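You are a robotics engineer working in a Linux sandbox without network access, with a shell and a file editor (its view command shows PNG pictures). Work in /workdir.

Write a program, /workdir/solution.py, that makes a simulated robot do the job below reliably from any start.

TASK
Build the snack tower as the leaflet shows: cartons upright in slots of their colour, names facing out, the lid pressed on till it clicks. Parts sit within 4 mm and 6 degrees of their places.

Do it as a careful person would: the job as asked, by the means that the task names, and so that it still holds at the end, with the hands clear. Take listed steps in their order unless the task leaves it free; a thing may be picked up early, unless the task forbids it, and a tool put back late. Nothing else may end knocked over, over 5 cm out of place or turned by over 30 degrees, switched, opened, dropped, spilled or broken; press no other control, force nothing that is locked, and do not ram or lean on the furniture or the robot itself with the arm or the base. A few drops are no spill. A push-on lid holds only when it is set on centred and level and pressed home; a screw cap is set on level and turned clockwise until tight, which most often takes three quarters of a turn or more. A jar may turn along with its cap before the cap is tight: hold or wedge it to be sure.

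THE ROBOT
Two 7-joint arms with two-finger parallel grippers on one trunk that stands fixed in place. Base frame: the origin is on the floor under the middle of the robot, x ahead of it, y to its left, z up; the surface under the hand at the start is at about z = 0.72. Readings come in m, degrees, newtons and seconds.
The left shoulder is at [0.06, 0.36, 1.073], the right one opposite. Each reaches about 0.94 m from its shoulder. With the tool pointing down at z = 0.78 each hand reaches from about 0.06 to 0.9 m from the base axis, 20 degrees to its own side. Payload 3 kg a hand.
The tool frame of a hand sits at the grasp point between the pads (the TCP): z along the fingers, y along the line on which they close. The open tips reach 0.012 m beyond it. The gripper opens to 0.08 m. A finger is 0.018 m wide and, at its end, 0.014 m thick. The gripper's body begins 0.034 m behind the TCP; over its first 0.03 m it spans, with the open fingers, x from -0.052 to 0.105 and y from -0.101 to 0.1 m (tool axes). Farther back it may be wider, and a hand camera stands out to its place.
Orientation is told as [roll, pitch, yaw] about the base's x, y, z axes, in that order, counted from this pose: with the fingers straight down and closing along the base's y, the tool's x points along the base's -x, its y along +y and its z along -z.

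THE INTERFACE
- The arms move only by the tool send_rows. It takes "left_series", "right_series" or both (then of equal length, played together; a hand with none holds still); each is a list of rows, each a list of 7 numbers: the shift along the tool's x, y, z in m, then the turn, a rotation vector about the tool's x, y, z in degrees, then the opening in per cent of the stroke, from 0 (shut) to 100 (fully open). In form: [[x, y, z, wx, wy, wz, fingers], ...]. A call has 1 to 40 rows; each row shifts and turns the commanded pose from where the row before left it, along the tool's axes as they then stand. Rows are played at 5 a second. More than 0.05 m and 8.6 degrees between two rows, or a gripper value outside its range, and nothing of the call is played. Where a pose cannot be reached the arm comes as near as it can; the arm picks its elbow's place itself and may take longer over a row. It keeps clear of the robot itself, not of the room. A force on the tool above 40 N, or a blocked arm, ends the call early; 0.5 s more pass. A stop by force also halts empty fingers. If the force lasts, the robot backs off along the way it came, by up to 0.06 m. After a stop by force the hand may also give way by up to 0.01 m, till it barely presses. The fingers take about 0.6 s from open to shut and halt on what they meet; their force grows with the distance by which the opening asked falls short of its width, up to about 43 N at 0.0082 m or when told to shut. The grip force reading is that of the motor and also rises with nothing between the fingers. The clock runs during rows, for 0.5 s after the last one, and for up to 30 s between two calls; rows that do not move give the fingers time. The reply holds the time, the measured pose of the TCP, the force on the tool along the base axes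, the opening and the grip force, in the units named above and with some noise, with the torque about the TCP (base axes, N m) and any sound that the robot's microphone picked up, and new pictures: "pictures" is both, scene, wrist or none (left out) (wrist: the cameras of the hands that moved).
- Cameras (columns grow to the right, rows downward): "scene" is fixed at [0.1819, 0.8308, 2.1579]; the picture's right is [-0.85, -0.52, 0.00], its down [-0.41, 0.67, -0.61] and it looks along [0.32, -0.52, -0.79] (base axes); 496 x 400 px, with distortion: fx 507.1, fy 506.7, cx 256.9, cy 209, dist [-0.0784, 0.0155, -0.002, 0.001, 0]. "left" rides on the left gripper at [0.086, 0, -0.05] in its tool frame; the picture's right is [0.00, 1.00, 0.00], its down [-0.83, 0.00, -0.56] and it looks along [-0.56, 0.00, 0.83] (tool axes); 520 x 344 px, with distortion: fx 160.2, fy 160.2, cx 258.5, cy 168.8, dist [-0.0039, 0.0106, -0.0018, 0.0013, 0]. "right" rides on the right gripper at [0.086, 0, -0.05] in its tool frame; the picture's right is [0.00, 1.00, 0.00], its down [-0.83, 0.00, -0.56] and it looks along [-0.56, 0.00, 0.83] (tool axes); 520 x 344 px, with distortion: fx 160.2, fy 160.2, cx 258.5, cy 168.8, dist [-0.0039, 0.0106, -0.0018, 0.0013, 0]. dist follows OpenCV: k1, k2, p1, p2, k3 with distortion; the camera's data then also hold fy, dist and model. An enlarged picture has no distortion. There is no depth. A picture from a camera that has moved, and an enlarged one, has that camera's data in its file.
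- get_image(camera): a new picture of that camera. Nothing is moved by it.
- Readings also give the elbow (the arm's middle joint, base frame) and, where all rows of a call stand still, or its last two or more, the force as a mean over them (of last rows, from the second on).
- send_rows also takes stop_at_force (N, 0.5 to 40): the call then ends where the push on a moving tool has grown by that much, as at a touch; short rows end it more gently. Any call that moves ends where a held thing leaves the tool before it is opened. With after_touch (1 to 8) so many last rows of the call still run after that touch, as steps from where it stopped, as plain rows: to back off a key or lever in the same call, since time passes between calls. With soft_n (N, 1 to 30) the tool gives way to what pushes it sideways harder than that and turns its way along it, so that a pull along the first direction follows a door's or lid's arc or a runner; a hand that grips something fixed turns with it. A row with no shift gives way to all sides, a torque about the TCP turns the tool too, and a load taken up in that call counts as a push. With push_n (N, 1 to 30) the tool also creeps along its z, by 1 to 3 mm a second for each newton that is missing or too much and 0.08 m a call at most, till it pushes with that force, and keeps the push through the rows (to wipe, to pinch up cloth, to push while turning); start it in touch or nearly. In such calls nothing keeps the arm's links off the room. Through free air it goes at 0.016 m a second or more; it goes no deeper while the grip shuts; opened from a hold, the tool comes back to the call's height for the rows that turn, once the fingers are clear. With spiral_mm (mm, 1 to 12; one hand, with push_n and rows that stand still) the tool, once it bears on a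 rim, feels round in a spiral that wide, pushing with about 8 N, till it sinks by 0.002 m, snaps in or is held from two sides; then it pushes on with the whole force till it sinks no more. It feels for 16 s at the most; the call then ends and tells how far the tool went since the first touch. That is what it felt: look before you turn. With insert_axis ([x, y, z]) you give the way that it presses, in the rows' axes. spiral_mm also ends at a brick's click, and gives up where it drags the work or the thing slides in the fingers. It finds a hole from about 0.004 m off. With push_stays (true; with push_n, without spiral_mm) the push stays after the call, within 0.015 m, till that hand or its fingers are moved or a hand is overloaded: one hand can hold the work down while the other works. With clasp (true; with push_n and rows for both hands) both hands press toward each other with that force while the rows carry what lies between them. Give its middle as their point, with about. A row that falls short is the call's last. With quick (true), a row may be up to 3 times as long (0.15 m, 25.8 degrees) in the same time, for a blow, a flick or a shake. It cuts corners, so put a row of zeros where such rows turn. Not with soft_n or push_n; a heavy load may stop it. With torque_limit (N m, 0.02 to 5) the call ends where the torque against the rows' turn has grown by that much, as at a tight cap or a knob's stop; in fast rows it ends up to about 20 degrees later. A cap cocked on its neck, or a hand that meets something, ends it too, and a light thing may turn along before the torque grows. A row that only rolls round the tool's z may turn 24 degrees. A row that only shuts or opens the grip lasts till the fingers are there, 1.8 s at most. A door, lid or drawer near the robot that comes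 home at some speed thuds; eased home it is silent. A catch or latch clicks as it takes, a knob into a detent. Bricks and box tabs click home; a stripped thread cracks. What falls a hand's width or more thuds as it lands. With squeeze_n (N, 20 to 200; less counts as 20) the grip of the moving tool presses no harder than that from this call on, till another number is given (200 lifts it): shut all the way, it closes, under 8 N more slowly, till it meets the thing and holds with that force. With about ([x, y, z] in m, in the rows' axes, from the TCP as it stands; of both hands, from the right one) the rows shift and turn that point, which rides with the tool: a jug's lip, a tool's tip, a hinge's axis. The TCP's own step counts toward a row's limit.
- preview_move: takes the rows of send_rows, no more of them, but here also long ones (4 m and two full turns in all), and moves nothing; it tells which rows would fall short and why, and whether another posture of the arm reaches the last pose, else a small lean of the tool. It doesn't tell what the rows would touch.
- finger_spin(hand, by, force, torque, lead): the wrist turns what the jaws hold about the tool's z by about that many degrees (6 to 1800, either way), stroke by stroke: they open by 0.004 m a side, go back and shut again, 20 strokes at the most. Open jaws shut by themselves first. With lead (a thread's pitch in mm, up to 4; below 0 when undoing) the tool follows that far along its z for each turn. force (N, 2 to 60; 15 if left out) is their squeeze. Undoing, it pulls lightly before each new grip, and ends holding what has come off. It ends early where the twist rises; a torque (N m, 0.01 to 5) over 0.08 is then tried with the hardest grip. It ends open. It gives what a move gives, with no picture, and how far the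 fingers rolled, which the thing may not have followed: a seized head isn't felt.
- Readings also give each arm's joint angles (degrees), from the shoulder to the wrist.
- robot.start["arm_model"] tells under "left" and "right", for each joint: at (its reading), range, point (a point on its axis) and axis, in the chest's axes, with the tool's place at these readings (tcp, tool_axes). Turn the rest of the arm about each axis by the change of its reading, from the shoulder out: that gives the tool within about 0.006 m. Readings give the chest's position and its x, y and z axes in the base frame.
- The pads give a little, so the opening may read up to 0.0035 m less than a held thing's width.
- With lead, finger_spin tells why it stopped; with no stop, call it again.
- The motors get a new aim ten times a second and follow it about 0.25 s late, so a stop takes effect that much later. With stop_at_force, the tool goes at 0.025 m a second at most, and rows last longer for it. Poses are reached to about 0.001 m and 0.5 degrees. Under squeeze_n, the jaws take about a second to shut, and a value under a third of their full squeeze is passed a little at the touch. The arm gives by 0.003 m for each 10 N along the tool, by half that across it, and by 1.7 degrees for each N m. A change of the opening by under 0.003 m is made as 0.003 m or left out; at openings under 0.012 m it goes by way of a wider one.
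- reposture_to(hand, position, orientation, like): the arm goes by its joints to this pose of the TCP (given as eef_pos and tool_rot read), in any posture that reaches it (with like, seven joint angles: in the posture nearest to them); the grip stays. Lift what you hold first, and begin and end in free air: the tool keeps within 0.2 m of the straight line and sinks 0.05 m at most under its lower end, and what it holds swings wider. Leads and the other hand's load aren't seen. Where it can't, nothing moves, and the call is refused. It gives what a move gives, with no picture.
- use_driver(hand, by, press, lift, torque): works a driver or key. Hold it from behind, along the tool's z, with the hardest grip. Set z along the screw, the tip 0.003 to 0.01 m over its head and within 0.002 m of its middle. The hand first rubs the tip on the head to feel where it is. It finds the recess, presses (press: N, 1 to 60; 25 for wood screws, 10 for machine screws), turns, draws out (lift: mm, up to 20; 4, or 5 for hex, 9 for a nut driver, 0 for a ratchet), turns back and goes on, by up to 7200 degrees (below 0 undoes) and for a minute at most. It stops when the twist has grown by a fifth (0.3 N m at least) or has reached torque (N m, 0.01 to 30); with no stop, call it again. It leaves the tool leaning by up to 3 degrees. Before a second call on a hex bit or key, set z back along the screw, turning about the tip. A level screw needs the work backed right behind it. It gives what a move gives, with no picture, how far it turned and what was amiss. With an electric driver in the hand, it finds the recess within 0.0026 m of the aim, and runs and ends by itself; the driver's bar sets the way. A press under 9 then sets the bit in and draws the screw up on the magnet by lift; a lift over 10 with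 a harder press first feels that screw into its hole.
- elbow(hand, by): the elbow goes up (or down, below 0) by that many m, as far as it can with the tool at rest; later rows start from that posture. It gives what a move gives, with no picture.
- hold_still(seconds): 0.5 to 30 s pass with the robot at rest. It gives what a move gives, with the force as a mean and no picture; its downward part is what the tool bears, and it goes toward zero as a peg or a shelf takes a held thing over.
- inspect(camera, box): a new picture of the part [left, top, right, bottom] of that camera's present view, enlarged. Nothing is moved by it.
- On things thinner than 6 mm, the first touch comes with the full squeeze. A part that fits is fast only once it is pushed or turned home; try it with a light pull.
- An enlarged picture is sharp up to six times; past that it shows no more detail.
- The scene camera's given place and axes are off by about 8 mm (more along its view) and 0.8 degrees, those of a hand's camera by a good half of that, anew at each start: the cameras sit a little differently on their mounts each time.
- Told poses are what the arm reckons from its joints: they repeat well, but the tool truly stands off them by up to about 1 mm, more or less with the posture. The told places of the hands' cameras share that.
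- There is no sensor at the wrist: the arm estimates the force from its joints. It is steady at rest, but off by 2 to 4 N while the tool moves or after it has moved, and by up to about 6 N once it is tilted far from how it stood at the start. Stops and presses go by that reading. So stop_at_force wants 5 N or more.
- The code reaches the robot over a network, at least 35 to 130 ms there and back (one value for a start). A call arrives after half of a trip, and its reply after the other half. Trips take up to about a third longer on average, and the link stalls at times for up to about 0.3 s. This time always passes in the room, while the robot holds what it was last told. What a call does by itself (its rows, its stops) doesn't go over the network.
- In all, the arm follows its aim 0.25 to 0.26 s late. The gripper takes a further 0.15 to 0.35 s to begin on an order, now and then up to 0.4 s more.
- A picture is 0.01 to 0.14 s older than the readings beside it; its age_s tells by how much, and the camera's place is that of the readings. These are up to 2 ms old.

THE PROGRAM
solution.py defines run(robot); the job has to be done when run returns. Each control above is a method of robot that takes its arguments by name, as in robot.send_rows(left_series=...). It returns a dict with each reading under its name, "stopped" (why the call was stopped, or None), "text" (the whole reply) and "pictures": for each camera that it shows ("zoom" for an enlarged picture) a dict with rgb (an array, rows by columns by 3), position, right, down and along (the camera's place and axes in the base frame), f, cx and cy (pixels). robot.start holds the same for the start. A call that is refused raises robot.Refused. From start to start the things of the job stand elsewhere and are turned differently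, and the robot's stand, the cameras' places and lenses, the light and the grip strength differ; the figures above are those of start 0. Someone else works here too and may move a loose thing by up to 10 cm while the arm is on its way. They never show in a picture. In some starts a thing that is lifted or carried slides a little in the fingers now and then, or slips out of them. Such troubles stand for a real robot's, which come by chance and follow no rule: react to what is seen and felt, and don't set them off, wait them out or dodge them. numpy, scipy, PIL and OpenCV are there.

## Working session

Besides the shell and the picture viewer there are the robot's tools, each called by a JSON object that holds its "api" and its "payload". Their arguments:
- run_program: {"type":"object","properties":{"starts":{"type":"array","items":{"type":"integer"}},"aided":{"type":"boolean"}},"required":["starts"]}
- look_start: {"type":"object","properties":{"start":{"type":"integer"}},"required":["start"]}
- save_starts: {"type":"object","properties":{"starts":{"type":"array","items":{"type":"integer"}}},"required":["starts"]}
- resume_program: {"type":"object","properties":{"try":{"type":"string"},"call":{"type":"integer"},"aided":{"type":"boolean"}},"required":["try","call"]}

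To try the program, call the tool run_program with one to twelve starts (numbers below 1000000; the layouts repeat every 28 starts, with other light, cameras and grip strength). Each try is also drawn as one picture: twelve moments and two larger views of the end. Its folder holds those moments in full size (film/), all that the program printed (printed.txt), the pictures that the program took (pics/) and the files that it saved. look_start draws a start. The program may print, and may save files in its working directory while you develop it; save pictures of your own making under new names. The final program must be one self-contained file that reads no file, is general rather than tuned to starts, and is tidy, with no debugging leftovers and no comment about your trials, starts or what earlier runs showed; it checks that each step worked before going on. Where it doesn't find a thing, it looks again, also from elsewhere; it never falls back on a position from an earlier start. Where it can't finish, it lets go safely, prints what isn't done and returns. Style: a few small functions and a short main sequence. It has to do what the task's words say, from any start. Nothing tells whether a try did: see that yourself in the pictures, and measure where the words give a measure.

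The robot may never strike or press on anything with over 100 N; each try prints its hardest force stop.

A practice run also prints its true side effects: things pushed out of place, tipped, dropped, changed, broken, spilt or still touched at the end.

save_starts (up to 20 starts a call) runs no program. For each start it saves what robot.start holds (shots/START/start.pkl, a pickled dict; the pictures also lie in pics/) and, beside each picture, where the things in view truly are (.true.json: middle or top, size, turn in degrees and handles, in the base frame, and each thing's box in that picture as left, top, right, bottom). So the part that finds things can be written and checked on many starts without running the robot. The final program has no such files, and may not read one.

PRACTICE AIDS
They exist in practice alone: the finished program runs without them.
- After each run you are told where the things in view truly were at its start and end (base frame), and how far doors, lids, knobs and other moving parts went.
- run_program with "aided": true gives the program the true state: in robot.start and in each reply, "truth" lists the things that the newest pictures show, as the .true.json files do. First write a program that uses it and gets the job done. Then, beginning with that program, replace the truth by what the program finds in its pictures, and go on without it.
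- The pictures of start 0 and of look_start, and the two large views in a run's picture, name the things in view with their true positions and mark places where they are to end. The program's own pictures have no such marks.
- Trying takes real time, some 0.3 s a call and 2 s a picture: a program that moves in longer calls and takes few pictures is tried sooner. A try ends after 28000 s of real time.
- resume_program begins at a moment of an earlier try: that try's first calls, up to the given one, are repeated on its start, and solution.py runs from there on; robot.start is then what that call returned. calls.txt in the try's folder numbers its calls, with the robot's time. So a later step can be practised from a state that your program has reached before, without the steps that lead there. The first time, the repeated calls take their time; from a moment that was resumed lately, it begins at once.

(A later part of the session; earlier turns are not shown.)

```bash
cd /workdir && cat src/60_job.py; cat mk.sh; cat dev/trace.py
```

```text
# ---------------------------------------------------------------- the job

HOVER = 0.045
SURE = 0.68  # a box whose outline shows less well in a survey may be lying or leaning
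OVERVIEW = [(0.52, 0.28, 0), (0.6, 0.06, 0), (0.75, 0.08, -150), (0.8, 0.3, -180)]  # x, y, yaw of the left hand
SHIFTS = 0, 0.08, -0.08  # how far to the side of these places the hands look in each round
ANYTHING = [(frame(), (4, 4, 0, 0.99))]  # the space in which things on the table may be
IN_HAND = np.array([0.002, 0.001, 0.004, 0.01, 0.06, 0.03])  # how far a round part may have moved in the fingers
SUNK = np.array([0.0003, 0.001, 0.005, 0.01, 0.005, 0.03])  # a box or the topper shows either that it sank
SWUNG = np.array([0.002, 0.001, 0.0005, 0.01, 0.04, 0.03])  # or, once a touch has told its height, that it swung
PIVOTED = np.array([0.003, 0.002, 0.003, 0.03, 0.15, 0.03])  # one that lay may hang askew
IN_SEAT = np.array([0.002, 0.002, 0.0005, 0.02, 0.02, 0.08])
TRIES = [(0, 0), (0, 0), (0.002, 0), (-0.002, 0), (0, 0.002), (0, -0.002), (0.004, 0), (-0.004, 0)]  # y: along the grip


class Job:
    def __init__(self, robot):
        self.arms = {side: Arm(robot, name) for name, side in SIDES.items()}
        self.scene, self.missing, self.moves = None, [], 0
        self.doubted = []  # places where a part seemed to be missing

    def solids(self, *but):
        return self.scene.solids(*but) if self.scene else ANYTHING

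    def call_up(self, side):
        """The arm of that side, with the other one out of its way."""
        other = self.arms[-side]
        if apart(other.aim, other.home)[0] > 0.02:
            other.travel(other.home, self.solids())
        return self.arms[side]

    # ------------------------------------------------------------ looking

    def overview(self, shift):
        views = []
        for side in sorted(self.arms, key=lambda side: -apart(self.arms[side].aim, self.arms[side].home)[0]):
            arm = self.call_up(side)
            if arm.aim[2, 3] < 0.99:
                arm.travel(within_reach(side, [raised(arm.aim, 0.99 - arm.aim[2, 3])])[0], self.solids())
            arm.opening = 0.08
            for x, y, yaw in OVERVIEW:
                arm.travel(frame(x - abs(shift) / 2, side * (y + shift), 1.04, side * yaw) @ DOWN, ANYTHING)
                views.append(arm.look())
            arm.grey = table_grey(views[-len(OVERVIEW):]) if arm.grey is None else arm.grey
        return views

    def calibrate(self, views):
        """Finds the large tier, and by it how the cameras truly sit."""
        arms = list(self.arms.values())
        for tier, _ in candidates(views, "large tier", 5, [], *MARKS["large tier"][1:]):
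            fit(views, tier, [], scope=0.012, arms=arms)
            if fit(views, tier, [], scope=0.008, arms=arms) > 0.5:
                return tier
            for arm in arms:
                arm.mount = np.eye(4)
        return None

    def first_survey(self):
        views, missing = [], ["large tier"]
        for shift in SHIFTS:
            views = views[-2 * len(OVERVIEW):] + self.overview(shift)
            if tier := self.calibrate(views):
                parts = [tier]
                if not (missing := complete(views, parts, SURE) and complete(views, parts)):
                    break
        else:
            raise Stuck("not found: " + ", ".join(missing))
        self.scene = Scene(parts)
        parts.append(Part("stand", raised(self.scene.one("topper").pose, -0.006)))
        for side in (views[-1].arm.side, -views[-1].arm.side):
            arm = self.call_up(side)
            for yaw in (-140, -60, 20):
                pose = frame(*tier.pose[:2, 3], 0.94, side * yaw) @ DOWN @ frame(x=-0.03)
                pose = within_reach(side, [pose], 0.01)[0]
                if clearance(side, pose[None], arm.balls(), self.solids())[0] > 0.02:
                    arm.travel(pose, self.solids())
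                    views.append(arm.look())
        share = fit(views, tier, solids_of(parts, tier), arms=list(self.arms.values()))
        face_bow(views, tier, solids_of(parts, tier))
        if share < 0.6 or self.update(views):
            self.survey()

    def update(self, views, least=0.72):
        """Measures every part anew, and searches for those that have left their places; names the missing."""
        scene, parts, tier = self.scene, self.scene.parts, self.scene.one("large tier")
        if not self.confirm(views, tier):
            if not (found := find(views, tier.kind, 1, [])):
                return [tier.kind]
            face_bow(views, found[0], solids_of(scene.loose()))
            scene.shift(tier, found[0].pose)
        parts[:] = [part for part in parts if part.kind not in STEPS or (
            self.confirm(views, part, SURE) if part.seat is None else not self.likeness(views, part)[0] < 0.3)]
        region = scene.within(AREA) > -0.14
        for kind in complete(views, parts, SURE, region):
            if kind in BOXES:
                parts += find_fallen(views, kind, solids_of(parts), region, least)
            elif kind == "topper":
                parts += find_fallen_topper(views, solids_of(parts), region)
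        missing = complete(views, parts, region=region)
        for part in scene.loose():
            if part.kind == "topper" and not part.fallen():
                scene.one("stand").pose = upright(part.pose, TABLE)
            if part.kind in CARTONS and not part.fallen():
                read_print(views, part, solids_of(parts))
        return missing

    def survey(self):
        """Looks from more and more places till all parts are found, or fallen ones that may hide the rest."""
        views = []
        for shift in SHIFTS:
            views = views[-2 * len(OVERVIEW):] + self.overview(shift)
            self.missing = self.update(views, 0.65) if shift == SHIFTS[-1] else self.update(views)
            if not self.missing or self.scene.fallen() and "topper" not in self.missing:
                return
        raise Stuck("not found: " + ", ".join(self.missing))

    def likeness(self, views, part, slack=ON_TABLE, scope=0.003):
        """How well the views bear out the part about where it was, and the pose that they show."""
        twin = copy(part)
        return match(views, twin, solids_of(self.scene.parts, part), slack, scope), twin.pose

    def confirm(self, views, part, least=0.5):
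        """Whether the part is still about where it was; if so, its pose is refined."""
        share, pose = self.likeness(views, part, LEANING if part.kind == "topper" else ON_TABLE)
        if part.kind in CARTONS and share < 0.85:
            rival, there = best_nearby(views, Part(part.kind, pose), solids_of(self.scene.parts, part))
            if rival > share + 0.12:
                part.pose = there if part.fallen() else part.pose
                return False
        if share > max(least, 0.55):
            self.scene.shift(part, pose)
        return not share <= least

    def doubt(self, part):
        """Raises Surprise for a part that a view missed, unless a survey has since found it in that very place."""
        if all(apart(part.pose, place)[0] > 0.005 for place in self.doubted):
            self.doubted.append(part.pose)
            raise Surprise(f"the {part.kind} is not where it was")

    def check_around(self, view, *but):
        """Looks whether the parts near the hand are still where they were."""
        for part in self.scene.loose(ORDER[:-1]):
            if part not in but and apart(part.pose, view.told)[0] < 0.33:
                if self.likeness([view], part, ON_TABLE / 5, 0.002)[0] < 0.25:
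                    self.doubt(part)

    def vantage(self, arm, poses, points, otherwise):
        """Of the poses that the arm can take, the first from which it sees most of the points."""
        poses, solids = np.array(poses), self.solids(arm.load)
        poses = poses[np.isfinite(strain(arm.side, poses)) & (clearance(arm.side, poses, arm.balls(), solids) > 0.012)]
        seen = []
        for pose in poses:
            load = Part(arm.load.kind, pose @ inv(arm.hold)).solids() if arm.load else []
            seen.append(arm.view_from(pose).shows(points, solids + load).mean())
        return next((pose for pose, share in zip(poses, seen) if share >= 0.8 * max(seen)), otherwise)

    def looks_at(self, arm, part, pose, from_sides=False):
        """The view of the part from this pose, or else, as always for the flat topper, views from both sides of it."""
        views = []
        for aside in (0.045, -0.045) if from_sides or part.kind == "topper" else ():
            poses = [raised(pose, rise) @ frame(y=aside) for rise in (0, 0.03, 0.06)]
            arm.travel(self.vantage(arm, poses, apply(part.pose, 0.11 * UP[None]), pose), self.solids())
            views.append(arm.look())
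        arm.travel(pose, self.solids())
        return views or [arm.look()]

    def study(self, part):
        """Reads a carton's print from close by; tells whether that worked."""
        width, depth, _, height = SHAPES[part.kind][0]
        spots = np.array(list(product((-0.3 * width, 0.3 * width), [-depth / 2], (0.25 * height, 0.6 * height))))
        for pose in sorted((part.pose, part.pose @ frame(yaw=180)), key=lambda pose: pose[2, 1]) * 2:
            face = apply(pose, spots)
            front = frame(*face.mean(0)[:2], TABLE, np.degrees(np.arctan2(-pose[0, 1], pose[1, 1])))
            poses = [front @ frame(x, -out, z, 90 + yaw) @ DOWN for z in (0.14, 0.18, 0.24)
                     for out in (0.03, 0.08, -0.04) for x in (0, -0.05, 0.05) for yaw in (0, 50, -50, 180)]
            arm = self.call_up(1 if part.pose[1, 3] > -0.05 else -1)
            arm.travel(self.vantage(arm, poses, face, arm.aim), self.solids())
            view = arm.look(face.mean(0))
            if not self.confirm([view], part):
                self.doubt(part)
            if read_print([view], part, self.solids()):
                return True
        return False

    # ------------------------------------------------------------ handling

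    def come_over(self, move):
        """Brings the hand over the part, and measures it once more."""
        arm, part = self.call_up(move.grip.side), move.part
        arm.opening = move.grip.width + PICK_PLAY if move.grip.width else 0
        hover = above(part.pose @ move.grip.hold, HOVER)
        views = self.looks_at(arm, part, hover)
        if not (self.confirm(views, part) or self.confirm(views + self.looks_at(arm, part, hover, True), part)):
            self.doubt(part)
        self.check_around(views[-1], part)
        arm.slide(above(part.pose @ move.grip.hold, HOVER))
        return arm

    def reach_for(self, move):
        """Goes down around the part."""
        arm = self.come_over(move)
        if not arm.slide(move.part.pose @ move.grip.hold, 0.005, stop_at_force=8):
            arm.slide(above(arm.aim, HOVER))
            raise Surprise(f"the hand met something on its way to the {move.part.kind}")
        return arm

    def slide_tier(self, move):
        """Spreads the fingers in the large tier's socket and draws it over the table."""
        arm, tier = self.reach_for(move), move.part
        arm.fingers(0.012, squeeze_n=200)
        arm.slide(move.end @ move.grip.hold, 0.005, stop_at_force=25)
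        arm.fingers(0)
        tier.pose = upright(arm.pose() @ inv(move.grip.hold), TABLE)
        arm.slide(raised(arm.aim, 0.09))
        if not fit([arm.look()], tier, solids_of(self.scene.parts, tier), scope=0.007) > 0.6:
            raise Surprise("the large tier did not follow")

    def drag(self, move):
        """Presses the shut fingertips on a fallen box and draws it over the table."""
        arm, part = self.come_over(move), move.part
        arm.slide(raised(arm.aim, -HOVER - 0.01), 0.0015, stop_at_force=5)
        start = arm.aim
        arm.slide(frame(*(move.end - part.pose)[:2, 3]) @ start, 0.003, push_n=7, stop_at_force=15)
        part.pose = frame(*(arm.aim - start)[:2, 3]) @ settled(part)
        arm.slide(raised(arm.aim, HOVER), 0.01)
        if not self.confirm([arm.look()], part, SURE):
            raise Surprise(f"the {part.kind} lies otherwise now")

    def take(self, move):
        arm, part, hold = self.reach_for(move), move.part, move.grip.hold
        if part.kind == "topper" and part.fallen():  # its stick is so thin that the fingertips feel for the table
            arm.slide(raised(arm.aim, -0.01), 0.001, stop_at_force=5)
            hold = inv(part.pose) @ arm.pose()
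        arm.grasp(part.kind, move.grip.width)
        if part.kind in BOXES and arm.gap() < move.grip.width - 0.003:  # the fingers have turned it square
            hold = frame(*hold[:3, 3], -wrap(yaw_of(hold @ DOWN), 90)) @ frame(*-hold[:3, 3]) @ hold
        arm.load, arm.hold, arm.way_back = part, hold, move._replace(end=part.pose)
        part.read &= not (part.kind in CARTONS and part.fallen())
        if not arm.holds():
            raise Surprise(f"the fingers missed the {part.kind}")
        if part.kind == "topper" and not part.fallen():
            self.draw_out(arm)
        return arm

    def draw_out(self, arm):
        """Sets the topper upright, as its stick would bind aslant, and draws it gently out of its stand."""
        straight = upright(arm.load.pose @ frame(z=0.012), arm.load.pose[2, 3])
        arm.way_back = arm.way_back._replace(end=straight)
        if not all(arm.slide(raised(straight @ arm.hold, rise), 0.002, stop_at_force=25) for rise in (0, 0.026)):
            self.let_go(arm, PICK_PLAY)
            raise Surprise("the topper did not come out of its stand")

    def measure_load(self, arm, slack=SUNK):
        """Looks how the part sits in the fingers."""
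        part = arm.load
        slack = PIVOTED if part.fallen() else IN_HAND if part.kind in ROUND else slack
        view = arm.look()
        if not arm.holds():
            raise Surprise(f"the {part.kind} slipped out")
        pivot, give = upright(arm.pose() @ DOWN, arm.pose()[2, 3]), 0.001 * (part.kind in CARTONS)
        if fit([view], part, solids_of(self.scene.parts, part), slack, 0.005, pivot, give=give) > 0.55:
            arm.hold = inv(part.pose) @ arm.pose()
        part.pose = arm.pose() @ inv(arm.hold)
        return view

    def put_down(self, arm, move, wary=True):
        """Sets the part on the table."""
        part, goal = move.part, move.end @ move.grip.hold
        arm.travel(raised(goal, 0.03), self.solids(part))
        view = self.measure_load(arm)
        if wary:
            self.check_around(view, part)
        end = move.end if part.fallen() or part.kind == "topper" else upright(goal @ inv(arm.hold), move.end[2, 3])
        arm.slide(raised(end @ arm.hold, 0.025))
        arm.slide(raised(end @ arm.hold, -0.0005), 0.004, stop_at_force=6)
        self.let_go(arm, move.grip.width + PICK_PLAY)
        part.pose = end
        if not self.confirm([arm.look()], part) and wary:
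            self.doubt(part)

    def bring(self, arm, move):
        """Carries the part over its seat, and measures both."""
        part = move.part
        holder, depth = self.scene.one(STEPS[part.kind][0]), STEPS[part.kind][2]
        pose = raised(move.end @ arm.hold, SHAPES[part.kind][0][3] + 0.008 if part.kind in BOXES else depth + 0.035)
        if part.kind in ROUND:  # they hide what is under them
            poses = [frame(yaw=turn) @ frame(x=out) @ frame(yaw=-turn) @ raised(pose, rise) for out in (0, 0.09, 0.13)
                     for rise in (0, 0.03) for turn in range(0, 360, 30) if out or not turn]
            pose = self.vantage(arm, poses, apply(holder.pose, outline(holder)[0][:, 0]), pose)
        arm.travel(pose, self.solids(part))
        if not self.confirm([self.measure_load(arm)], holder, 0.35):
            self.doubt(holder)

    def insert(self, arm, holder, seat, depth):
        """Lowers the part into its seat by feel; returns how much it stops short."""
        part = arm.load
        goal = holder.pose @ seat @ arm.hold
        arm.travel(raised(goal, max(arm.aim[2, 3] - goal[2, 3], depth + 0.008)), self.solids(part))
        arm.slide(raised(goal, depth + 0.015), 0.005, stop_at_force=8)
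        view = self.measure_load(arm)
        hold = arm.hold
        for x, y in TRIES:
            if part.kind == "topper":
                self.confirm([view], holder)
            goal = holder.pose @ seat @ arm.hold
            goal = frame(*frame(yaw=yaw_of(goal @ DOWN))[:2, :2] @ (x, y)) @ goal
            arm.slide(raised(goal, depth + 0.005), 0.005, stop_at_force=8)
            arm.slide(raised(goal, {"lid": 0.001, "topper": -0.002}.get(part.kind, 0)), 0.003, stop_at_force=6)
            short = arm.pose()[2, 3] - goal[2, 3]
            if short < max(depth - 0.005, 0.0045):
                return short
            early = short - depth + 0.0015
            arm.hold = hold = raised(hold, early - np.clip(early, -0.002, 0.002))
            arm.slide(raised(arm.aim, 0.02))
            view = self.measure_load(arm, SWUNG)
        raise Surprise(f"the {part.kind} did not go in")

    def press(self, arm, goal):
        """Presses the lid harder and harder till it clicks."""
        rest, arm.heard = arm.force(), ""
        for depth in np.arange(0, 0.016, 0.001):
            arm.play([raised(goal, -depth)] * 2)
            if "snap" in arm.heard or arm.force() - rest > 31:
                break
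        arm.slide(goal)
        if "snap" not in arm.heard:
            raise Stuck("the lid did not click")

    def put_in(self, arm, move):
        """Sets the part into its seat in the tower, and looks whether it sits right."""
        part, grip = move.part, move.grip
        holder_kind, seats, depth = STEPS[part.kind]
        holder = self.scene.one(holder_kind)
        seat = inv(holder.pose) @ move.end
        self.bring(arm, move)
        short = self.insert(arm, holder, seat, depth)
        if not arm.holds():
            raise Surprise(f"the {part.kind} slipped out")
        if part.kind == "lid":
            self.press(arm, holder.pose @ seat @ arm.hold)
        elif short > 0.002:  # it sticks half way: let it sink by itself, and set it straight
            arm.fingers(grip.width + RELEASE_PLAY)
            arm.slide(holder.pose @ seat @ grip.hold, 0.004, stop_at_force=6)
            arm.grasp(part.kind, grip.width)
        self.let_go(arm, grip.width + RELEASE_PLAY)
        part.pose, part.seat = holder.pose @ seats[move.seat], move.seat
        share, pose = self.likeness(self.looks_at(arm, part, arm.aim), part, IN_SEAT)
        off, angle = apart(part.pose, pose)
        if share < 0.4 or off > 0.004 or angle > 6:
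            raise Surprise(f"the {part.kind} does not sit right")

    def let_go(self, arm, opening):
        part, arm.load = arm.load, None
        part.pose = arm.pose() @ inv(arm.hold)
        arm.fingers(opening)
        if part.kind == "topper":  # its card may be right over the fingertips
            arm.slide(arm.aim @ frame(z=-0.02), 0.005)
        arm.slide(raised(arm.aim, HOVER), 0.01)

    def carry_out(self, move):
        self.moves += 1
        if move.cost == np.inf or self.moves > 50:
            raise Stuck("no way to move the next part")
        move.part.tried.append(move.grip)
        if not move.grip.width:
            self.drag(move)
        elif move.seat is None:
            self.put_down(self.take(move), move)
        else:
            self.put_in(self.take(move), move)
        move.part.tried.clear()

    def empty_hands(self):
        """Stands what a hand still holds back where it came from."""
        for arm in self.arms.values():
            if arm.load:
                arm.play([arm.aim] * 3)  # fingers that have lost their part need a moment to shut
                if arm.holds():
                    self.put_down(arm, arm.way_back, wary=False)
            arm.load = None

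    # ------------------------------------------------------------ the steps

    def stand_up(self):
        while fallen := self.scene.fallen():
            for part in fallen:
                if not part.read:
                    self.study(part)
            self.carry_out(cheapest(map(self.scene.stand_up, fallen)))
        if self.missing:
            raise Surprise("still missing: " + ", ".join(self.missing))

    def place_tier(self):
        move, in_way = self.scene.tier_move()
        for part in in_way:
            self.carry_out(self.scene.aside(part, None, move.end, move.part.solids()))
        if move.part:
            self.slide_tier(move)

    def fill(self, kind):
        while self.scene.open_seats(kind):
            if not all(part.read or self.study(part) for part in self.scene.loose([kind])):
                raise Surprise(f"the print on a {kind} carton can't be read")
            self.carry_out(self.scene.rescue(kind) or self.scene.next_move(kind))

    def build(self):
        """Takes the leaflet's steps; after a surprise it looks at everything anew and goes on."""
        for attempt in range(15):
            try:
                if attempt:
                    self.empty_hands()
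                    self.survey()
                self.stand_up()
                if len(self.scene.built()) == 1:
                    self.place_tier()
                for kind in STEPS:
                    self.fill(kind)
                return
            except Surprise as surprise:
                print("Looking again:", surprise)
        raise Stuck("too much went wrong")

    def withdraw(self):
        """Lets go of what the hands hold and takes them clear of the table."""
        for _ in range(3):
            with suppress(Surprise):
                self.empty_hands()
                for arm in self.arms.values():
                    arm.travel(arm.home, self.solids())
                return

    def undone(self):
        seated = [part.kind for part in self.scene.built()] if self.scene else []
        return [kind for kind, (_, seats, _) in STEPS.items() if seated.count(kind) < len(seats)]


def run(robot):
    job = Job(robot)
    try:
        job.first_survey()
        job.build()
    except (Stuck, Surprise, robot.Refused) as reason:
        print("Stopped:", reason)
    job.withdraw()
    print("Not in place: " + ", ".join(job.undone()) if job.undone() else "The tower is built.")
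#!/bin/bash
cd /workdir; cat src/[1-6]*.py > solution.py; [ "$1" = final ] || cat dev/trace.py >> solution.py; python3 -m py_compile solution.py && wc -l solution.py


# ======== development logger
import pickle, time, traceback
_F=open('log.txt','w');_V=[];_T={};_R=[None]
_KIND={'large':'large tier','yellow':'yellow','green':'green','gold':'column','small':'small tier','purple':'purple','round':'lid','pink':'topper'}
def _log(*a): print('%6.1f'%_R[0].clock,*a,file=_F,flush=True)
def _p(P):
    t=np.degrees(np.arccos(np.clip(abs(P[2,2]),0,1)))
    return '(%.4f %.4f %.4f y%.1f t%.1f)'%(*P[:3,3],yaw_of(P),t)
def _d(a,b):
    s=inv(a)@b;return '[%.1f %.1f %.1f | %.1f %.1f %.1f]'%(*(s[:3,3]*1000),*Rotation.from_matrix(s[:3,:3]).as_rotvec(degrees=True))
class _Robot:
    def __init__(s,r): s.r=r;s.Refused=r.Refused;s.start=r.start;s.clock=0;s.truth=None;s.n=0;s.seen=[];s.pos={n:np.zeros(3) for n in SIDES}
    def __getattr__(s,k):
        def call(**kw):
            r=getattr(s.r,k)(**kw);s.clock=r.get('clock',s.clock);s.n+=1
            s.pos={n:r.get(n+'_eef_pos',s.pos[n]) for n in SIDES}
            if r.get('truth'):
                s.truth=r['truth'];job=_T.get('job')
                for t in s.truth:
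                    if t['name'].split()[0] not in _KIND: continue
                    c=np.array(t['centre']);old=[o for n,o in s.seen if n==t['name']]
                    if not old or min(np.linalg.norm(c-o) for o in old)>.004:
                        s.seen.append((t['name'],c))
                        if s.n>18 and c[2]<.79 and min(np.linalg.norm(np.array(r.get(n+'_eef_pos',s.pos[n]))-c) for n in SIDES)>.1 and (c[2]<.765 or t.get('tilt')):
                            _log('MOVED call',s.n,t['name'],t['centre'],t['yaw'],'tilt',t.get('tilt'))
            if k=='elbow': _log('    elbow',kw['hand'],r[kw['hand']+'_elbow'],r[kw['hand']+'_joint angles'])
            if k=='reposture_to': _log('REPOSTURE',kw['hand'],r['stopped'])
            if k=='send_rows':
                n='left' if 'left_series' in kw else 'right'
                if r[n+'_joint angles'][3]<34: _log('    STRETCHED',n,r[n+'_joint angles'])
                if r['stopped'] or r.get('heard') or abs(np.array(r[n+'_ft_force'])).max()>6: _log('    !call',s.n,n,'stopped:',r['stopped'],'heard:',r.get('heard'),'F',r[n+'_ft_force'],r[n+'_eef_pos'],'gap',r[n+'_finger_gap'])
            return r
        return call
_look=Arm.look
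def _look2(self,*a,**k):
    v=_look(self,*a,**k);v.n=len(_V)
    _V.append(dict(arm=self.name,rgb=v.rgb.astype(np.uint8),told=v.told,focal=v.focal,middle=v.middle,tool=self.pose(),gap=self.gap(),mount=self.mount,truth=_R[0].truth,call=_R[0].n,
        parts=[(p.kind,p.pose,p.seat) for p in _T['job'].scene.parts] if _T['job'].scene else []))
    _log('  view',v.n,'call',_R[0].n,self.name,_p(self.pose()@DOWN),'gap',self.gap(),'elb %.0f'%(1000*np.linalg.norm(posture(self.side,self.pose())[1]-self.reply[self.name+'_elbow'])),'aimerr',_d(self.aim,self.pose()));return v
Arm.look=_look2
def _err(part):
    tr=''
    if _R[0].truth and part.kind in ORDER:
        c=apply(part.pose,np.array([[0,-.009*(part.kind=='large tier'),(SHAPES[part.kind][-1][3] if part.kind!='topper' else .109)/2]]))[0]
        T=[t for t in _R[0].truth if _KIND.get(t['name'].split()[0])==part.kind]
        if T: t=min(T,key=lambda t:np.linalg.norm(t['centre']-c));tr='ERR %s yaw %.0f tilt %s/%.0f'%(((c-t['centre'])*1000).round(1),wrap(yaw_of(part.pose)-t['yaw']),t.get('tilt'),np.degrees(np.arccos(min(1,part.pose[2,2]))))
    return tr
_fit=fit
def fit(views,part,others,*a,**k):
    before=part.pose;r=_fit(views,part,others,*a,**k);who=[f.name for f in traceback.extract_stack(limit=5)[:-1] if f.name not in('match','likeness','<listcomp>')][-1]
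    if who in('find_fallen','<genexpr>') or who=='check_around' and not r<.4 or len(views)>3 and r>.65 and who in('find','confirm','update'): return r
    _log('    fit',who,part.kind,'%.2f'%r,_d(before,part.pose),_err(part));return r
_col=coloured
def coloured(views,points,colour,solids):
    r=_col(views,points,colour,solids)
    if r<.6 and len(points)==28 and len(views)<4: _log('    colour',colour,'%.2f'%r,len(views))
    return r
_ff=find_fallen
def find_fallen(views,kind,*a):
    r=_ff(views,kind,*a);_log('FALLEN',kind,*[_p(p.pose)+_err(p) for p in r]);return r
_ct=contrasts
def contrasts(views,part,*a):
    r=_ct(views,part,*a)
    if len(views)==1: _log('    contrasts',part.kind,r.round(2))
    return r
def _wrap(name):
    f=getattr(Job,name)
    def g(self,*a,**k):
        _T['job']=self;m=[x for x in a if isinstance(x,Move) and x.part]
        _log(name,*(['%s cost %.1f side %d tilt %.0f w%.0f'%(m[0].part.kind,m[0].cost,m[0].grip.side,np.degrees(np.arccos(min(1,-m[0].grip.hold[2,2]))),m[0].grip.width*1000),_p(m[0].part.pose),'->',m[0].seat,_p(m[0].end)] if m and name in('take','slide_tier','drag') else []),'call',_R[0].n)
        try: return f(self,*a,**k)
        except (Surprise,Stuck) as e:
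            if not getattr(e,'told',0): e.told=1;_log('RAISED',type(e).__name__,e)
            raise
    setattr(Job,name,g)
for _n in 'first_survey survey take drag slide_tier put_in put_down study stand_up press empty_hands withdraw'.split(): _wrap(_n)
_ml=Job.measure_load
def _ml2(self,arm,*a,**k):
    h=arm.hold;v=_ml(self,arm,*a,**k);part=arm.load;P=arm.pose()@inv(arm.hold)
    _log('    hold change',_d(inv(h),inv(arm.hold)),_err(Part(part.kind,P)));return v
Job.measure_load=_ml2
_run=run
def run(robot):
    _R[0]=_Robot(robot);t=time.time()
    try: _run(_R[0])
    except Exception: _log(traceback.format_exc());print(traceback.format_exc()[-600:])
    print('real %.0fs cpu %.0fs views %d'%(time.time()-t,time.process_time(),len(_V)))
    for v in _V: v['rgb']=cv2.imencode('.jpg',v['rgb'],[1,97,cv2.IMWRITE_JPEG_SAMPLING_FACTOR,cv2.IMWRITE_JPEG_SAMPLING_FACTOR_444])[1]
    pickle.dump(dict(views=_V,grey={a.name:a.grey for a in _T['job'].arms.values()},mount={a.name:a.mount for a in _T['job'].arms.values()}),open('log.pkl','wb'))
```

```bash
cd /workdir && ls runs | tail -12; ls runs/067_start23; grep -n "call 4[0-9]\|take\|RAISED" runs/067_start23/log.txt | head -30; sed -n 38,50p runs/067_start23/calls.txt | cut -c1-600; cat dev/mkslip.py
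```

```text
066_start5
066_start7
067_start0
067_start12
067_start15
067_start18
067_start21
067_start23
067_start26
067_start3
067_start6
067_start9
calls.txt
film
film.png
log.pkl
log.txt
pics
printed.txt
solution.py
29: 113.5   view 15 call 41 left (0.7735 0.0497 0.8332 y-40.1 t10.1) gap 0.0 elb 47 aimerr [0.2 -0.2 -0.1 | -0.0 -0.1 -0.1]
31: 113.5 take yellow cost 1.0 side 1 tilt 20 w52 (0.5891 0.0363 0.7200 y141.6 t0.0) -> 2 (0.8335 0.0767 0.7260 y114.4 t0.0) call 41
32: 118.1   view 16 call 43 left (0.5889 0.0368 0.8407 y-128.4 t19.9) gap 0.0624 elb 57 aimerr [0.1 -0.3 0.3 | -0.1 -0.1 0.0]
36: 123.5 put_in call 46
37: 124.6     !call 47 left stopped: stopped in row 3 (left hand): the held thing left the tool; the commanded pose is now the measured one heard: crack F [1.3, -1.4, 0.0] [0.5894, 0.0366, 0.8483] gap 0.0419
38: 125.4 MOVED call 48 yellow wafer carton [0.537, 0.08, 0.742] 141.0 tilt 90
40: 127.3 RAISED Surprise DROP yellow
58: 211.6 RAISED Surprise the yellow is not where it was
76: 283.0 RAISED Surprise the yellow is not where it was
94: 350.9 take yellow cost 0.5 side -1 tilt 55 w20 (0.5731 0.0583 0.7460 y-39.3 t90.0) -> None (0.5850 0.0300 0.7200 y-30.0 t0.0) call 126
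121: 405.5 RAISED Surprise the yellow is not where it was
135: 445.7 take yellow cost 0.8 side 1 tilt 20 w52 (0.5792 0.0329 0.7200 y151.9 t0.0) -> 2 (0.8332 0.0766 0.7260 y114.5 t0.0) call 170
149: 474.2 RAISED Surprise the fingers missed the yellow
162: 515.3 take yellow cost 0.8 side 1 tilt 20 w52 (0.5778 0.0333 0.7200 y148.5 t0.0) -> 2 (0.8331 0.0766 0.7260 y114.5 t0.0) call 202
177: 546.1 RAISED Surprise the fingers missed the yellow
191: 589.3 take yellow cost 0.2 side -1 tilt 0 w20 (0.5772 0.0337 0.7200 y147.0 t0.0) -> 1 (0.7679 -0.0149 0.7260 y-5.5 t0.0) call 238
206: 622.6 take yellow cost 1.2 side 1 tilt 0 w20 (0.7443 0.1854 0.7200 y179.2 t0.0) -> 0 (0.7210 0.0880 0.7260 y-125.5 t0.0) call 254
214: 644.8 RAISED Surprise stopped in row 5 (left hand): the held thing left the tool; the commanded pose is now the measured one
233: 724.0 RAISED Surprise the yellow is not where it was
258: 806.5 RAISED Surprise the yellow is not where it was
283: 901.5 RAISED Surprise the yellow is not where it was
302: 974.4 RAISED Surprise the yellow is not where it was
325:1069.8   view 129 call 403 left (0.7155 0.2213 0.8597 y163.0 t0.2) gap 0.0796 elb 9 aimerr [-0.2 -0.1 0.2 | -0.1 0.0 -0.1]
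327:1069.8 RAISED Surprise the yellow is not where it was
328:1069.8 empty_hands call 403
329:1069.8 survey call 403
330:1079.9   view 130 call 406 left (0.5203 0.2807 1.0392 y-0.1 t0.2) gap 0.0796 elb 2 aimerr [-0.2 0.5 0.6 | -0.1 0.1 0.1]
331:1082.7   view 131 call 408 left (0.6000 0.0603 1.0399 y-0.1 t0.2) gap 0.0796 elb 9 aimerr [0.0 0.2 0.1 | -0.1 0.1 0.1]
332:1087.6   view 132 call 410 left (0.7503 0.0810 1.0412 y-150.0 t0.1) gap 0.0796 elb 34 aimerr [0.6 -0.5 -0.9 | -0.1 0.1 0.0]
333:1090.4   view 133 call 412 left (0.7998 0.3006 1.0399 y180.0 t0.3) gap 0.0796 elb 38 aimerr [-0.2 -0.5 0.1 | -0.2 0.1 0.0]
38 110.6 s send_rows
39 111.8 s send_rows
40 113.5 s send_rows
41 113.6 s inspect
42 118.1 s send_rows
43 118.1 s inspect
44 119.4 s send_rows
45 122.0 s send_rows
46 123.5 s send_rows
47 124.6 s send_rows
48 125.4 s send_rows
49 126.5 s send_rows
50 127.3 s send_rows
# builds a practice program whose fingers open now and then on the way, to test the recovery
import subprocess,sys
subprocess.run('/workdir/mk.sh')
open('/workdir/solution.py','a').write('''
_D={'n':0,'next':False}
_take=Job.take
def _take2(self,move):
    rng=_D.setdefault('rng',np.random.default_rng(int(_R[0].start['left_eef_pos'][0]*1e4)+%s))
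    arm=_take(self,move);_D['next']=_D['n']<4 and rng.random()<(.1+.02*self.moves) and not move.part.fallen();return arm
Job.take=_take2
_travel=Arm.travel
def _travel2(self,end,solids):
    if self.load and _D['next']:
        _D['next']=False;_D['n']+=1;way=route(self.side,self.aim,end,self.balls(),solids);k=min(int(_D['rng'].choice([2,3,3,4,4,5,6,8,11])),len(way)-3)
        self.play(way[:max(k,1)]);o=self.opening;self.fingers(self.gap()+.006);self.play([self.aim]*3);self.fingers(o)
        _log('DROP',self.load.kind,_p(self.pose()@inv(self.hold)));raise Surprise('DROP '+self.load.kind)
    _travel(self,end,solids)
Arm.travel=_travel2
'''%sys.argv[1])
```

```bash
cd /workdir && grep -l "crack" runs/*/log.txt runs/*/printed.txt 2>/dev/null; echo; grep -h "^ *[0-9.]* take" runs/0{58,59,62}_*/log.txt | awk '{print $3,$10}' | sort | uniq -c
```

```text
runs/016_start1/log.txt
runs/016_start2/log.txt
runs/016_start3/log.txt
runs/016_start5/log.txt
runs/016_start6/log.txt
runs/016_start7/log.txt
runs/022_start0/log.txt
runs/022_start12/log.txt
runs/022_start3/log.txt
runs/026_start56/log.txt
runs/026_start59/log.txt
runs/031_start61/log.txt
runs/032_start56/log.txt
runs/032_start59/log.txt
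runs/032_start64/log.txt
runs/032_start67/log.txt
runs/033_start87/log.txt
runs/066_start20/log.txt
runs/067_start21/log.txt
runs/067_start23/log.txt
runs/002_start0/printed.txt
runs/022_start0/printed.txt
runs/022_start12/printed.txt
runs/022_start3/printed.txt
runs/063_start193/printed.txt
grep: runs/058_*/log.txt: No such file or directory
grep: runs/059_*/log.txt: No such file or directory
grep: runs/062_*/log.txt: No such file or directory
```

```bash
cd /workdir && for r in 026_start56 026_start59 031_start61 032_start56 032_start59 032_start64 032_start67 033_start87 066_start20 067_start21; do echo "== $r"; grep -n "take \|crack\|DROP" runs/$r/log.txt | grep -B2 crack | cut -c1-220; done; cat runs/063_start193/printed.txt | head -40; cat runs/022_start0/printed.txt | head -60
```

```text
== 026_start56
18:  73.6 take green cost 0.0 side 1 tilt 0 w20 (0.6968 0.1522 0.7200 y-84.2 t0.0) -> None (0.6968 0.1522 0.8000 y-84.2 t0.0) call 31
22:  97.9 MOVED call 41 green cracker carton [0.694, 0.183, 0.764] -85.0 tilt 0
23:  99.3 DROPPED green
37: 138.1 take yellow cost 0.1 side -1 tilt 0 w52 (0.5727 0.0531 0.7200 y17.3 t0.0) -> None (0.5727 0.0531 0.8000 y17.3 t0.0) call 62
42: 156.5     !call 70 right stopped: None heard: crack F [-0.4, -0.3, 1.1] [0.5724, 0.0534, 0.7969] gap 0.0468
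--
250: 804.3 take green cost 6.9 side -1 tilt 10 w20 (0.5643 -0.1512 0.7200 y-2.7 t0.0) -> None (0.6450 0.0000 0.7200 y0.0 t0.0) call 321
259: 823.9 take yellow cost 8.0 side -1 tilt 105 w52 (0.6072 -0.1214 0.7300 y-21.0 t90.0) -> None (0.6520 -0.0519 0.7300 y-30.0 t90.0) call 333
262: 837.6     !call 339 right stopped: None heard: crack F [-1.8, -0.6, 1.3] [0.582, -0.1909, 0.7362] gap 0.046
== 026_start59
58: 202.2 take yellow cost 2.6 side 1 tilt 45 w52 (0.6210 -0.0399 0.7300 y-59.5 t90.0) -> None (0.5850 -0.1050 0.7200 y-30.0 t0.0) call 83
68: 224.7 take green cost 0.1 side -1 tilt 0 w20 (0.5832 0.0494 0.7200 y101.7 t0.0) -> None (0.5832 0.0494 0.8000 y101.7 t0.0) call 97
72: 251.3 MOVED call 108 green cracker carton [0.7, 0.084, 0.73] 69.0 tilt 90
73: 251.3 MOVED call 108 green cracker carton [0.66, 0.053, 0.744] 99.0 tilt 81
== 031_start61
62: 186.8 take green cost 0.0 side 1 tilt 0 w20 (0.7368 0.2164 0.7200 y-140.6 t0.0) -> 2 (0.6726 0.0363 0.7260 y-150.0 t0.0) call 89
76: 224.2 take green cost 0.2 side -1 tilt 10 w20 (0.4694 -0.0008 0.7200 y49.6 t0.0) -> 0 (0.6725 -0.0765 0.7260 y-30.0 t0.0) call 108
80: 244.6 MOVED call 115 green cracker carton [0.471, 0.004, 0.764] 49.0 tilt 0
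== 032_start56
65: 215.5 take yellow cost 5.4 side -1 tilt 65 w52 (0.5600 0.0783 0.7300 y36.6 t90.0) -> None (0.5700 -0.0450 0.7200 y30.0 t0.0) call 82
82: 242.1 take green cost 0.0 side 1 tilt 0 w20 (0.6964 0.1522 0.7200 y-83.9 t0.0) -> None (0.6964 0.1522 0.8000 y-83.9 t0.0) call 98
86: 268.2 MOVED call 109 green cracker carton [0.628, 0.152, 0.729] -91.0 tilt 90
== 032_start59
108: 259.9 take yellow cost 2.0 side -1 tilt 55 w52 (0.5597 -0.1470 0.7300 y-143.6 t90.0) -> None (0.5850 -0.0450 0.7200 y-150.0 t0.0) call 103
124: 283.1 take green cost 0.1 side -1 tilt 0 w20 (0.5832 0.0494 0.7200 y101.5 t0.0) -> None (0.5832 0.0494 0.8000 y101.5 t0.0) call 117
127: 296.5 MOVED call 125 green cracker carton [0.611, 0.054, 0.765] 103.0 tilt 6
128: 297.9 MOVED call 126 green cracker carton [0.607, 0.053, 0.764] 103.0 tilt 1
== 032_start64
39:  81.8 take green cost 0.0 side -1 tilt 0 w52 (0.6594 0.0487 0.7200 y-32.4 t0.0) -> None (0.6594 0.0487 0.8000 y-32.4 t0.0) call 37
52: 114.2 MOVED call 46 green cracker carton [0.579, 0.093, 0.756] -26.0 tilt 75
== 032_start67
18:  74.0 take green cost 0.0 side 1 tilt 0 w20 (0.7880 0.1708 0.7200 y100.0 t0.0) -> None (0.7880 0.1708 0.8000 y100.0 t0.0) call 31
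22: 101.3 MOVED call 40 green cracker carton [0.769, 0.158, 0.764] 94.0 tilt 1
== 033_start87
64: 175.2 take yellow cost 2.9 side 1 tilt 30 w20 (0.7339 0.1041 0.7200 y60.5 t0.0) -> 1 (0.8138 -0.0653 0.7260 y116.9 t0.0) call 79
77: 200.5 take green cost 0.1 side -1 tilt 0 w20 (0.6492 0.1027 0.7200 y67.7 t0.0) -> 1 (0.7599 -0.0304 0.7260 y176.9 t0.0) call 95
80: 221.7     !call 102 right stopped: None heard: crack F [-0.9, -0.2, 0.3] [0.6486, 0.1037, 0.7955] gap 0.0157
91: 238.4 take green cost 1.5 side -1 tilt 20 w20 (0.5838 0.0497 0.7200 y101.4 t0.0) -> 2 (0.6977 -0.1244 0.7260 y-63.1 t0.0) call 113
94: 253.5     !call 119 right stopped: None heard: crack F [-1.3, -0.4, 3.8] [0.5835, 0.05, 0.7973] gap 0.0151
--
272: 484.9 take green cost 10.2 side 1 tilt 10 w20 (0.8256 0.1042 0.7200 y0.1 t0.0) -> None (0.8250 0.1050 0.7200 y0.0 t0.0) call 291
285: 499.9 take green cost 10.2 side 1 tilt 10 w20 (0.8261 0.1046 0.7200 y-3.8 t0.0) -> None (0.8250 0.1050 0.7200 y0.0 t0.0) call 303
290: 507.9     !call 309 left stopped: None heard: crack F [0.6, 2.1, 4.7] [0.8261, 0.1045, 0.7968] gap 0.0157
== 066_start20
231: 738.7 take purple cost 7.9 side -1 tilt 55 w38 (0.6624 -0.1964 0.7280 y62.4 t90.0) -> None (0.4675 -0.1353 0.7280 y-150.0 t90.0) call 280
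253: 791.8 take purple cost 7.8 side -1 tilt 45 w38 (0.4686 -0.1370 0.7280 y-150.5 t90.0) -> None (0.4675 -0.1353 0.7280 y-150.0 t90.0) call 300
260: 814.1 MOVED call 309 green cracker carton [0.452, 0.081, 0.764] 85.0 tilt 0
== 067_start21
84: 244.6 take yellow cost 0.3 side 1 tilt 10 w20 (0.7642 0.0402 0.7200 y139.7 t0.0) -> 2 (0.7790 -0.0146 0.7260 y149.8 t0.0) call 108
98: 287.4 take green cost 0.2 side 1 tilt 10 w20 (0.6457 0.1819 0.7200 y167.2 t0.0) -> 2 (0.7147 -0.0136 0.7260 y-150.3 t0.0) call 125
104: 297.6 MOVED call 131 green cracker carton [0.714, 0.164, 0.746] -105.0 tilt 90
--
208: 572.5 take green cost 0.2 side -1 tilt 0 w20 (0.5696 0.1407 0.7200 y74.3 t0.0) -> 0 (0.7141 -0.1258 0.7260 y-30.3 t0.0) call 251
223: 614.8 take green cost 0.9 side -1 tilt 20 w20 (0.5633 -0.1163 0.7200 y123.4 t0.0) -> 1 (0.8117 -0.0710 0.7260 y90.0 t0.0) call 272
229: 631.6 MOVED call 281 green cracker carton [0.639, -0.169, 0.755] 135.0 tilt 77
0.0176 15.7
12.4 0.015 17.3 crack
green cracker carton [0.65, 0.144, 0.753] -97.0 53 [0.052, 0.02, 0.088]
gold square column [0.667, 0.007, 0.738] 153.0 90 [0.036, 0.036, 0.103]
purple sweet carton [0.624, 0.174, 0.739] -171.0 90 [0.038, 0.016, 0.07]
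pink thank-you topper [0.698, -0.346, 0.791] -92.0 90 [0.062, 0.005, 0.109]
real 267s cpu 15s views 37
```

```bash
cd /workdir && grep -h "heard: crack" runs/*/log.txt | wc -l; grep -l "heard: crack" runs/*/log.txt; ls runs/*/log.txt | cut -d/ -f2 | cut -d_ -f1 | sort | uniq -c | tail -22; grep -h "^ *[0-9.]* take" runs/0{44,46,47,52}_*/log.txt | awk '{print $3,$10}' | sort | uniq -c; cat runs/002_start0/printed.txt | head -70; cat runs/002_start0/solution.py | tail -40
```

```text
13
runs/016_start1/log.txt
runs/016_start2/log.txt
runs/026_start56/log.txt
runs/033_start87/log.txt
runs/067_start23/log.txt
      6 030
      4 031
      4 032
     12 033
      4 034
      3 036
      6 037
      1 039
      1 040
      1 041
      1 042
      1 043
      1 048
      1 050
      1 051
      1 053
      1 055
      1 056
      1 064
      4 065
      6 066
     10 067
dict_keys(['stopped', 'text', 'clock', 'left_eef_pos', 'left_tool_rot', 'left_ft_force', 'left_ft_torque', 'left_finger_gap', 'left_grasp_force', 'left_joint angles', 'left_elbow', 'right_eef_pos', 'right_tool_rot', 'right_ft_force', 'right_ft_torque', 'right_finger_gap', 'right_grasp_force', 'right_joint angles', 'right_elbow', 'chest position', 'chest axes', 'truth', 'pictures', 'arm_model'])
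clock: 0.0
left_eef_pos: [0.5391, 0.242, 1.0191]
left_tool_rot: [0.0, 0.0, 0.0]
left_ft_force: [0.0, 0.0, 0.0]
left_ft_torque: [0.0, 0.0, 0.0]
left_finger_gap: 0.08
left_grasp_force: 0.1
left_joint angles: [7.9, -5.6, 5.9, 133.3, 0.7, 52.4, 13.3]
left_elbow: [0.109, 0.3451, 1.3959]
right_eef_pos: [0.5773, -0.2629, 0.9988]
right_tool_rot: [0.0, 0.0, 0.0]
right_ft_force: [0.0, 0.0, 0.0]
right_ft_torque: [0.0, 0.0, 0.0]
right_finger_gap: 0.08
right_grasp_force: 0.1
right_joint angles: [5.8, 1.3, 4.8, 128.3, -0.2, 50.4, 10.7]
right_elbow: [0.148, -0.3439, 1.3868]
chest position: [0.0003, -0.0004, 1.0729]
chest axes: [[1.0, 0.0004, 0.0], [-0.0004, 1.0, 0.0], [0.0, 0.0, 1.0]]
[{'name': 'large round tier', 'centre': [0.796, -0.07, 0.731], 'size': [0.181, 0.201, 0.022], 'yaw': -90.0, 'tilt': 0, 'foot_top_z': [0.72, 0.742]}, {'name': 'yellow wafer carton', 'centre': [0.611, -0.099, 0.764], 'size': [0.052, 0.02, 0.088], 'yaw': -27.0, 'tilt': 0, 'foot_top_z': [0.72, 0.808]}, {'name': 'green cracker carton', 'centre': [0.803, 0.101, 0.764], 'size': [0.052, 0.02, 0.088], 'yaw': 75.0, 'tilt': 0, 'foot_top_z': [0.72, 0.808]}, {'name': 'yellow wafer carton', 'centre': [0.573, 0.053, 0.764], 'size': [0.052, 0.02, 0.088], 'yaw': 17.0, 'tilt': 0, 'foot_top_z': [0.72, 0.808]}, {'name': 'green cracker carton', 'centre': [0.697, 0.152, 0.764], 'size': [0.052, 0.02, 0.088], 'yaw': -85.0, 'tilt': 0, 'foot_top_z': [0.72, 0.808]}, {'name': 'yellow wafer carton', 'centre': [0.58, 0.126, 0.764], 'size': [0.052, 0.02, 0.088], 'yaw': 138.0, 'tilt': 0, 'foot_top_z': [0.72, 0.808]}, {'name': 'green cracker carton', 'centre': [0.889, 0.108, 0.764], 'size': [0.052, 0.02, 0.088], 'yaw': 76.0, 'tilt': 0, 'foot_top_z': [0.72, 0.808]}, {'name': 'gold square column', 'centre': [0.624, -0.012, 0.771], 'size':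 [0.036, 0.036, 0.103], 'yaw': 75.0, 'tilt': 0, 'foot_top_z': [0.72, 0.823]}, {'name': 'small round tier', 'centre': [0.835, -0.293, 0.762], 'size': [0.122, 0.124, 0.085], 'yaw': -76.0, 'tilt': 0, 'foot_top_z': [0.72, 0.805]}, {'name': 'purple sweet carton', 'centre': [0.598, 0.221, 0.755], 'size': [0.038, 0.016, 0.07], 'yaw': 129.0, 'tilt': 0, 'foot_top_z': [0.72, 0.79]}, {'name': 'purple sweet carton', 'centre': [0.614, -0.374, 0.755], 'size': [0.038, 0.016, 0.07], 'yaw': -19.0, 'tilt': 0, 'foot_top_z': [0.72, 0.79]}, {'name': 'purple sweet carton', 'centre': [0.57, -0.237, 0.755], 'size': [0.038, 0.016, 0.07], 'yaw': -124.0, 'tilt': 0, 'foot_top_z': [0.72, 0.79]}, {'name': 'purple sweet carton', 'centre': [0.724, -0.35, 0.755], 'size': [0.038, 0.016, 0.07], 'yaw': 150.0, 'tilt': 0, 'foot_top_z': [0.72, 0.79]}, {'name': 'pink thank-you topper', 'centre': [0.676, -0.345, 0.78], 'size': [0.062, 0.005, 0.109], 'yaw': -90.0, 'tilt': 1, 'foot_top_z': [0.726, 0.835]}, {'name': 'round lid with gold knob', 'centre': [0.684, -0.234, 0.738], 'size': [0.108, 0.108, 0.036], 'yaw': -94.0, 'tilt': 0, 'foot_top_z': [0.72, 0.756]}, {'name': 'banknote on a skewer', 'centre': [0.652, -0.5, 0.849], 'size': [0.065, 0.004, 0.246], 'yaw': -90.0, 'tilt': 1, 'foot_top_z': [0.726, 0.972]}]
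{'left': {'at': [7.9, -5.61, 5.87, 133.25, 0.73, 52.37, 13.29], 'range': [[-164.0, 164.0], [-99.0, 99.0], [-164.0, 164.0], [6.0, 174.0], [-164.0, 164.0], [-33.0, 179.0], [-209.0, 119.0]], 'point': [[0.06, 0.36, 0.0], [0.06, 0.36, 0.0], [0.0294, 0.3642, 0.3145], [0.1092, 0.3447, 0.3225], [0.4538, 0.2621, 0.1531], [0.4538, 0.2621, 0.1531], [0.5393, 0.2419, 0.046]], 'axis': [[0.0, 0.0, -1.0], [0.1375, 0.9905, 0.0], [0.0968, -0.0134, -0.9952], [0.2376, 0.9713, 0.01], [-0.7703, 0.1821, 0.6112], [0.2301, 0.9732, 0.0], [0.0008, -0.0001, 1.0]], 'slides': [False, False, False, False, False, False, False], 'tcp': [0.5393, 0.2419, -0.054], 'tool_axes': [[-1.0, 0.0002, 0.0008], [0.0002, 1.0, 0.0001], [-0.0008, 0.0001, -1.0]]}, 'right': {'at': [5.83, 1.33, 4.78, 128.27, -0.17, 50.42, 10.7], 'range': [[-164.0, 164.0], [-99.0, 99.0], [-164.0, 164.0], [6.0, 174.0], [-164.0, 164.0], [-33.0, 179.0], [-209.0, 119.0]], 'point': [[0.06, -0.36, 0.0], [0.06, -0.36, 0.0], [0.0673, -0.3593, 0.3159], [0.1483, -0.3441, 0.314], [0.4908, -0.2796, 0.1328], [0.4908, -0.2796, 0.1328], [0.5772, -0.2632, 0.0258]], 'axis': [[0.0, 0.0, 1.0], [-0.1016, 0.9948, 0.0], [0.023, 0.0024, 0.9997], [-0.1841, 0.9829, 0.0019], [0.7572, 0.1431, -0.6374], [-0.186, 0.9826, -0.0004], [-0.0002, -0.0004, -1.0]], 'slides': [False, False, False, False, False, False, False], 'tcp': [0.5772, -0.2633, -0.0742], 'tool_axes': [[-1.0, -0.0003, 0.0002], [-0.0003, 1.0, -0.0004], [-0.0002, -0.0004, -1.0]]}}
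3.00 times; it has an f, cx and cy of its own
def run(robot):
    s=robot.start
    print(s.keys())
    print(s['text'])
    print(s.get('truth'))
    print(s['arm_model'])
    r=robot.inspect(camera='scene',box=[140,70,270,200])
    print(r['text'])
    r=robot.inspect(camera='scene',box=[170,130,350,310])
    r=robot.inspect(camera='right',box=[210,220,390,330])
    r=robot.inspect(camera='scene',box=[230,0,340,90])grep: runs/044_*/log.txt: No such file or directory
grep: runs/046_*/log.txt: No such file or directory
grep: runs/047_*/log.txt: No such file or directory
grep: runs/052_*/log.txt: No such file or directory
```

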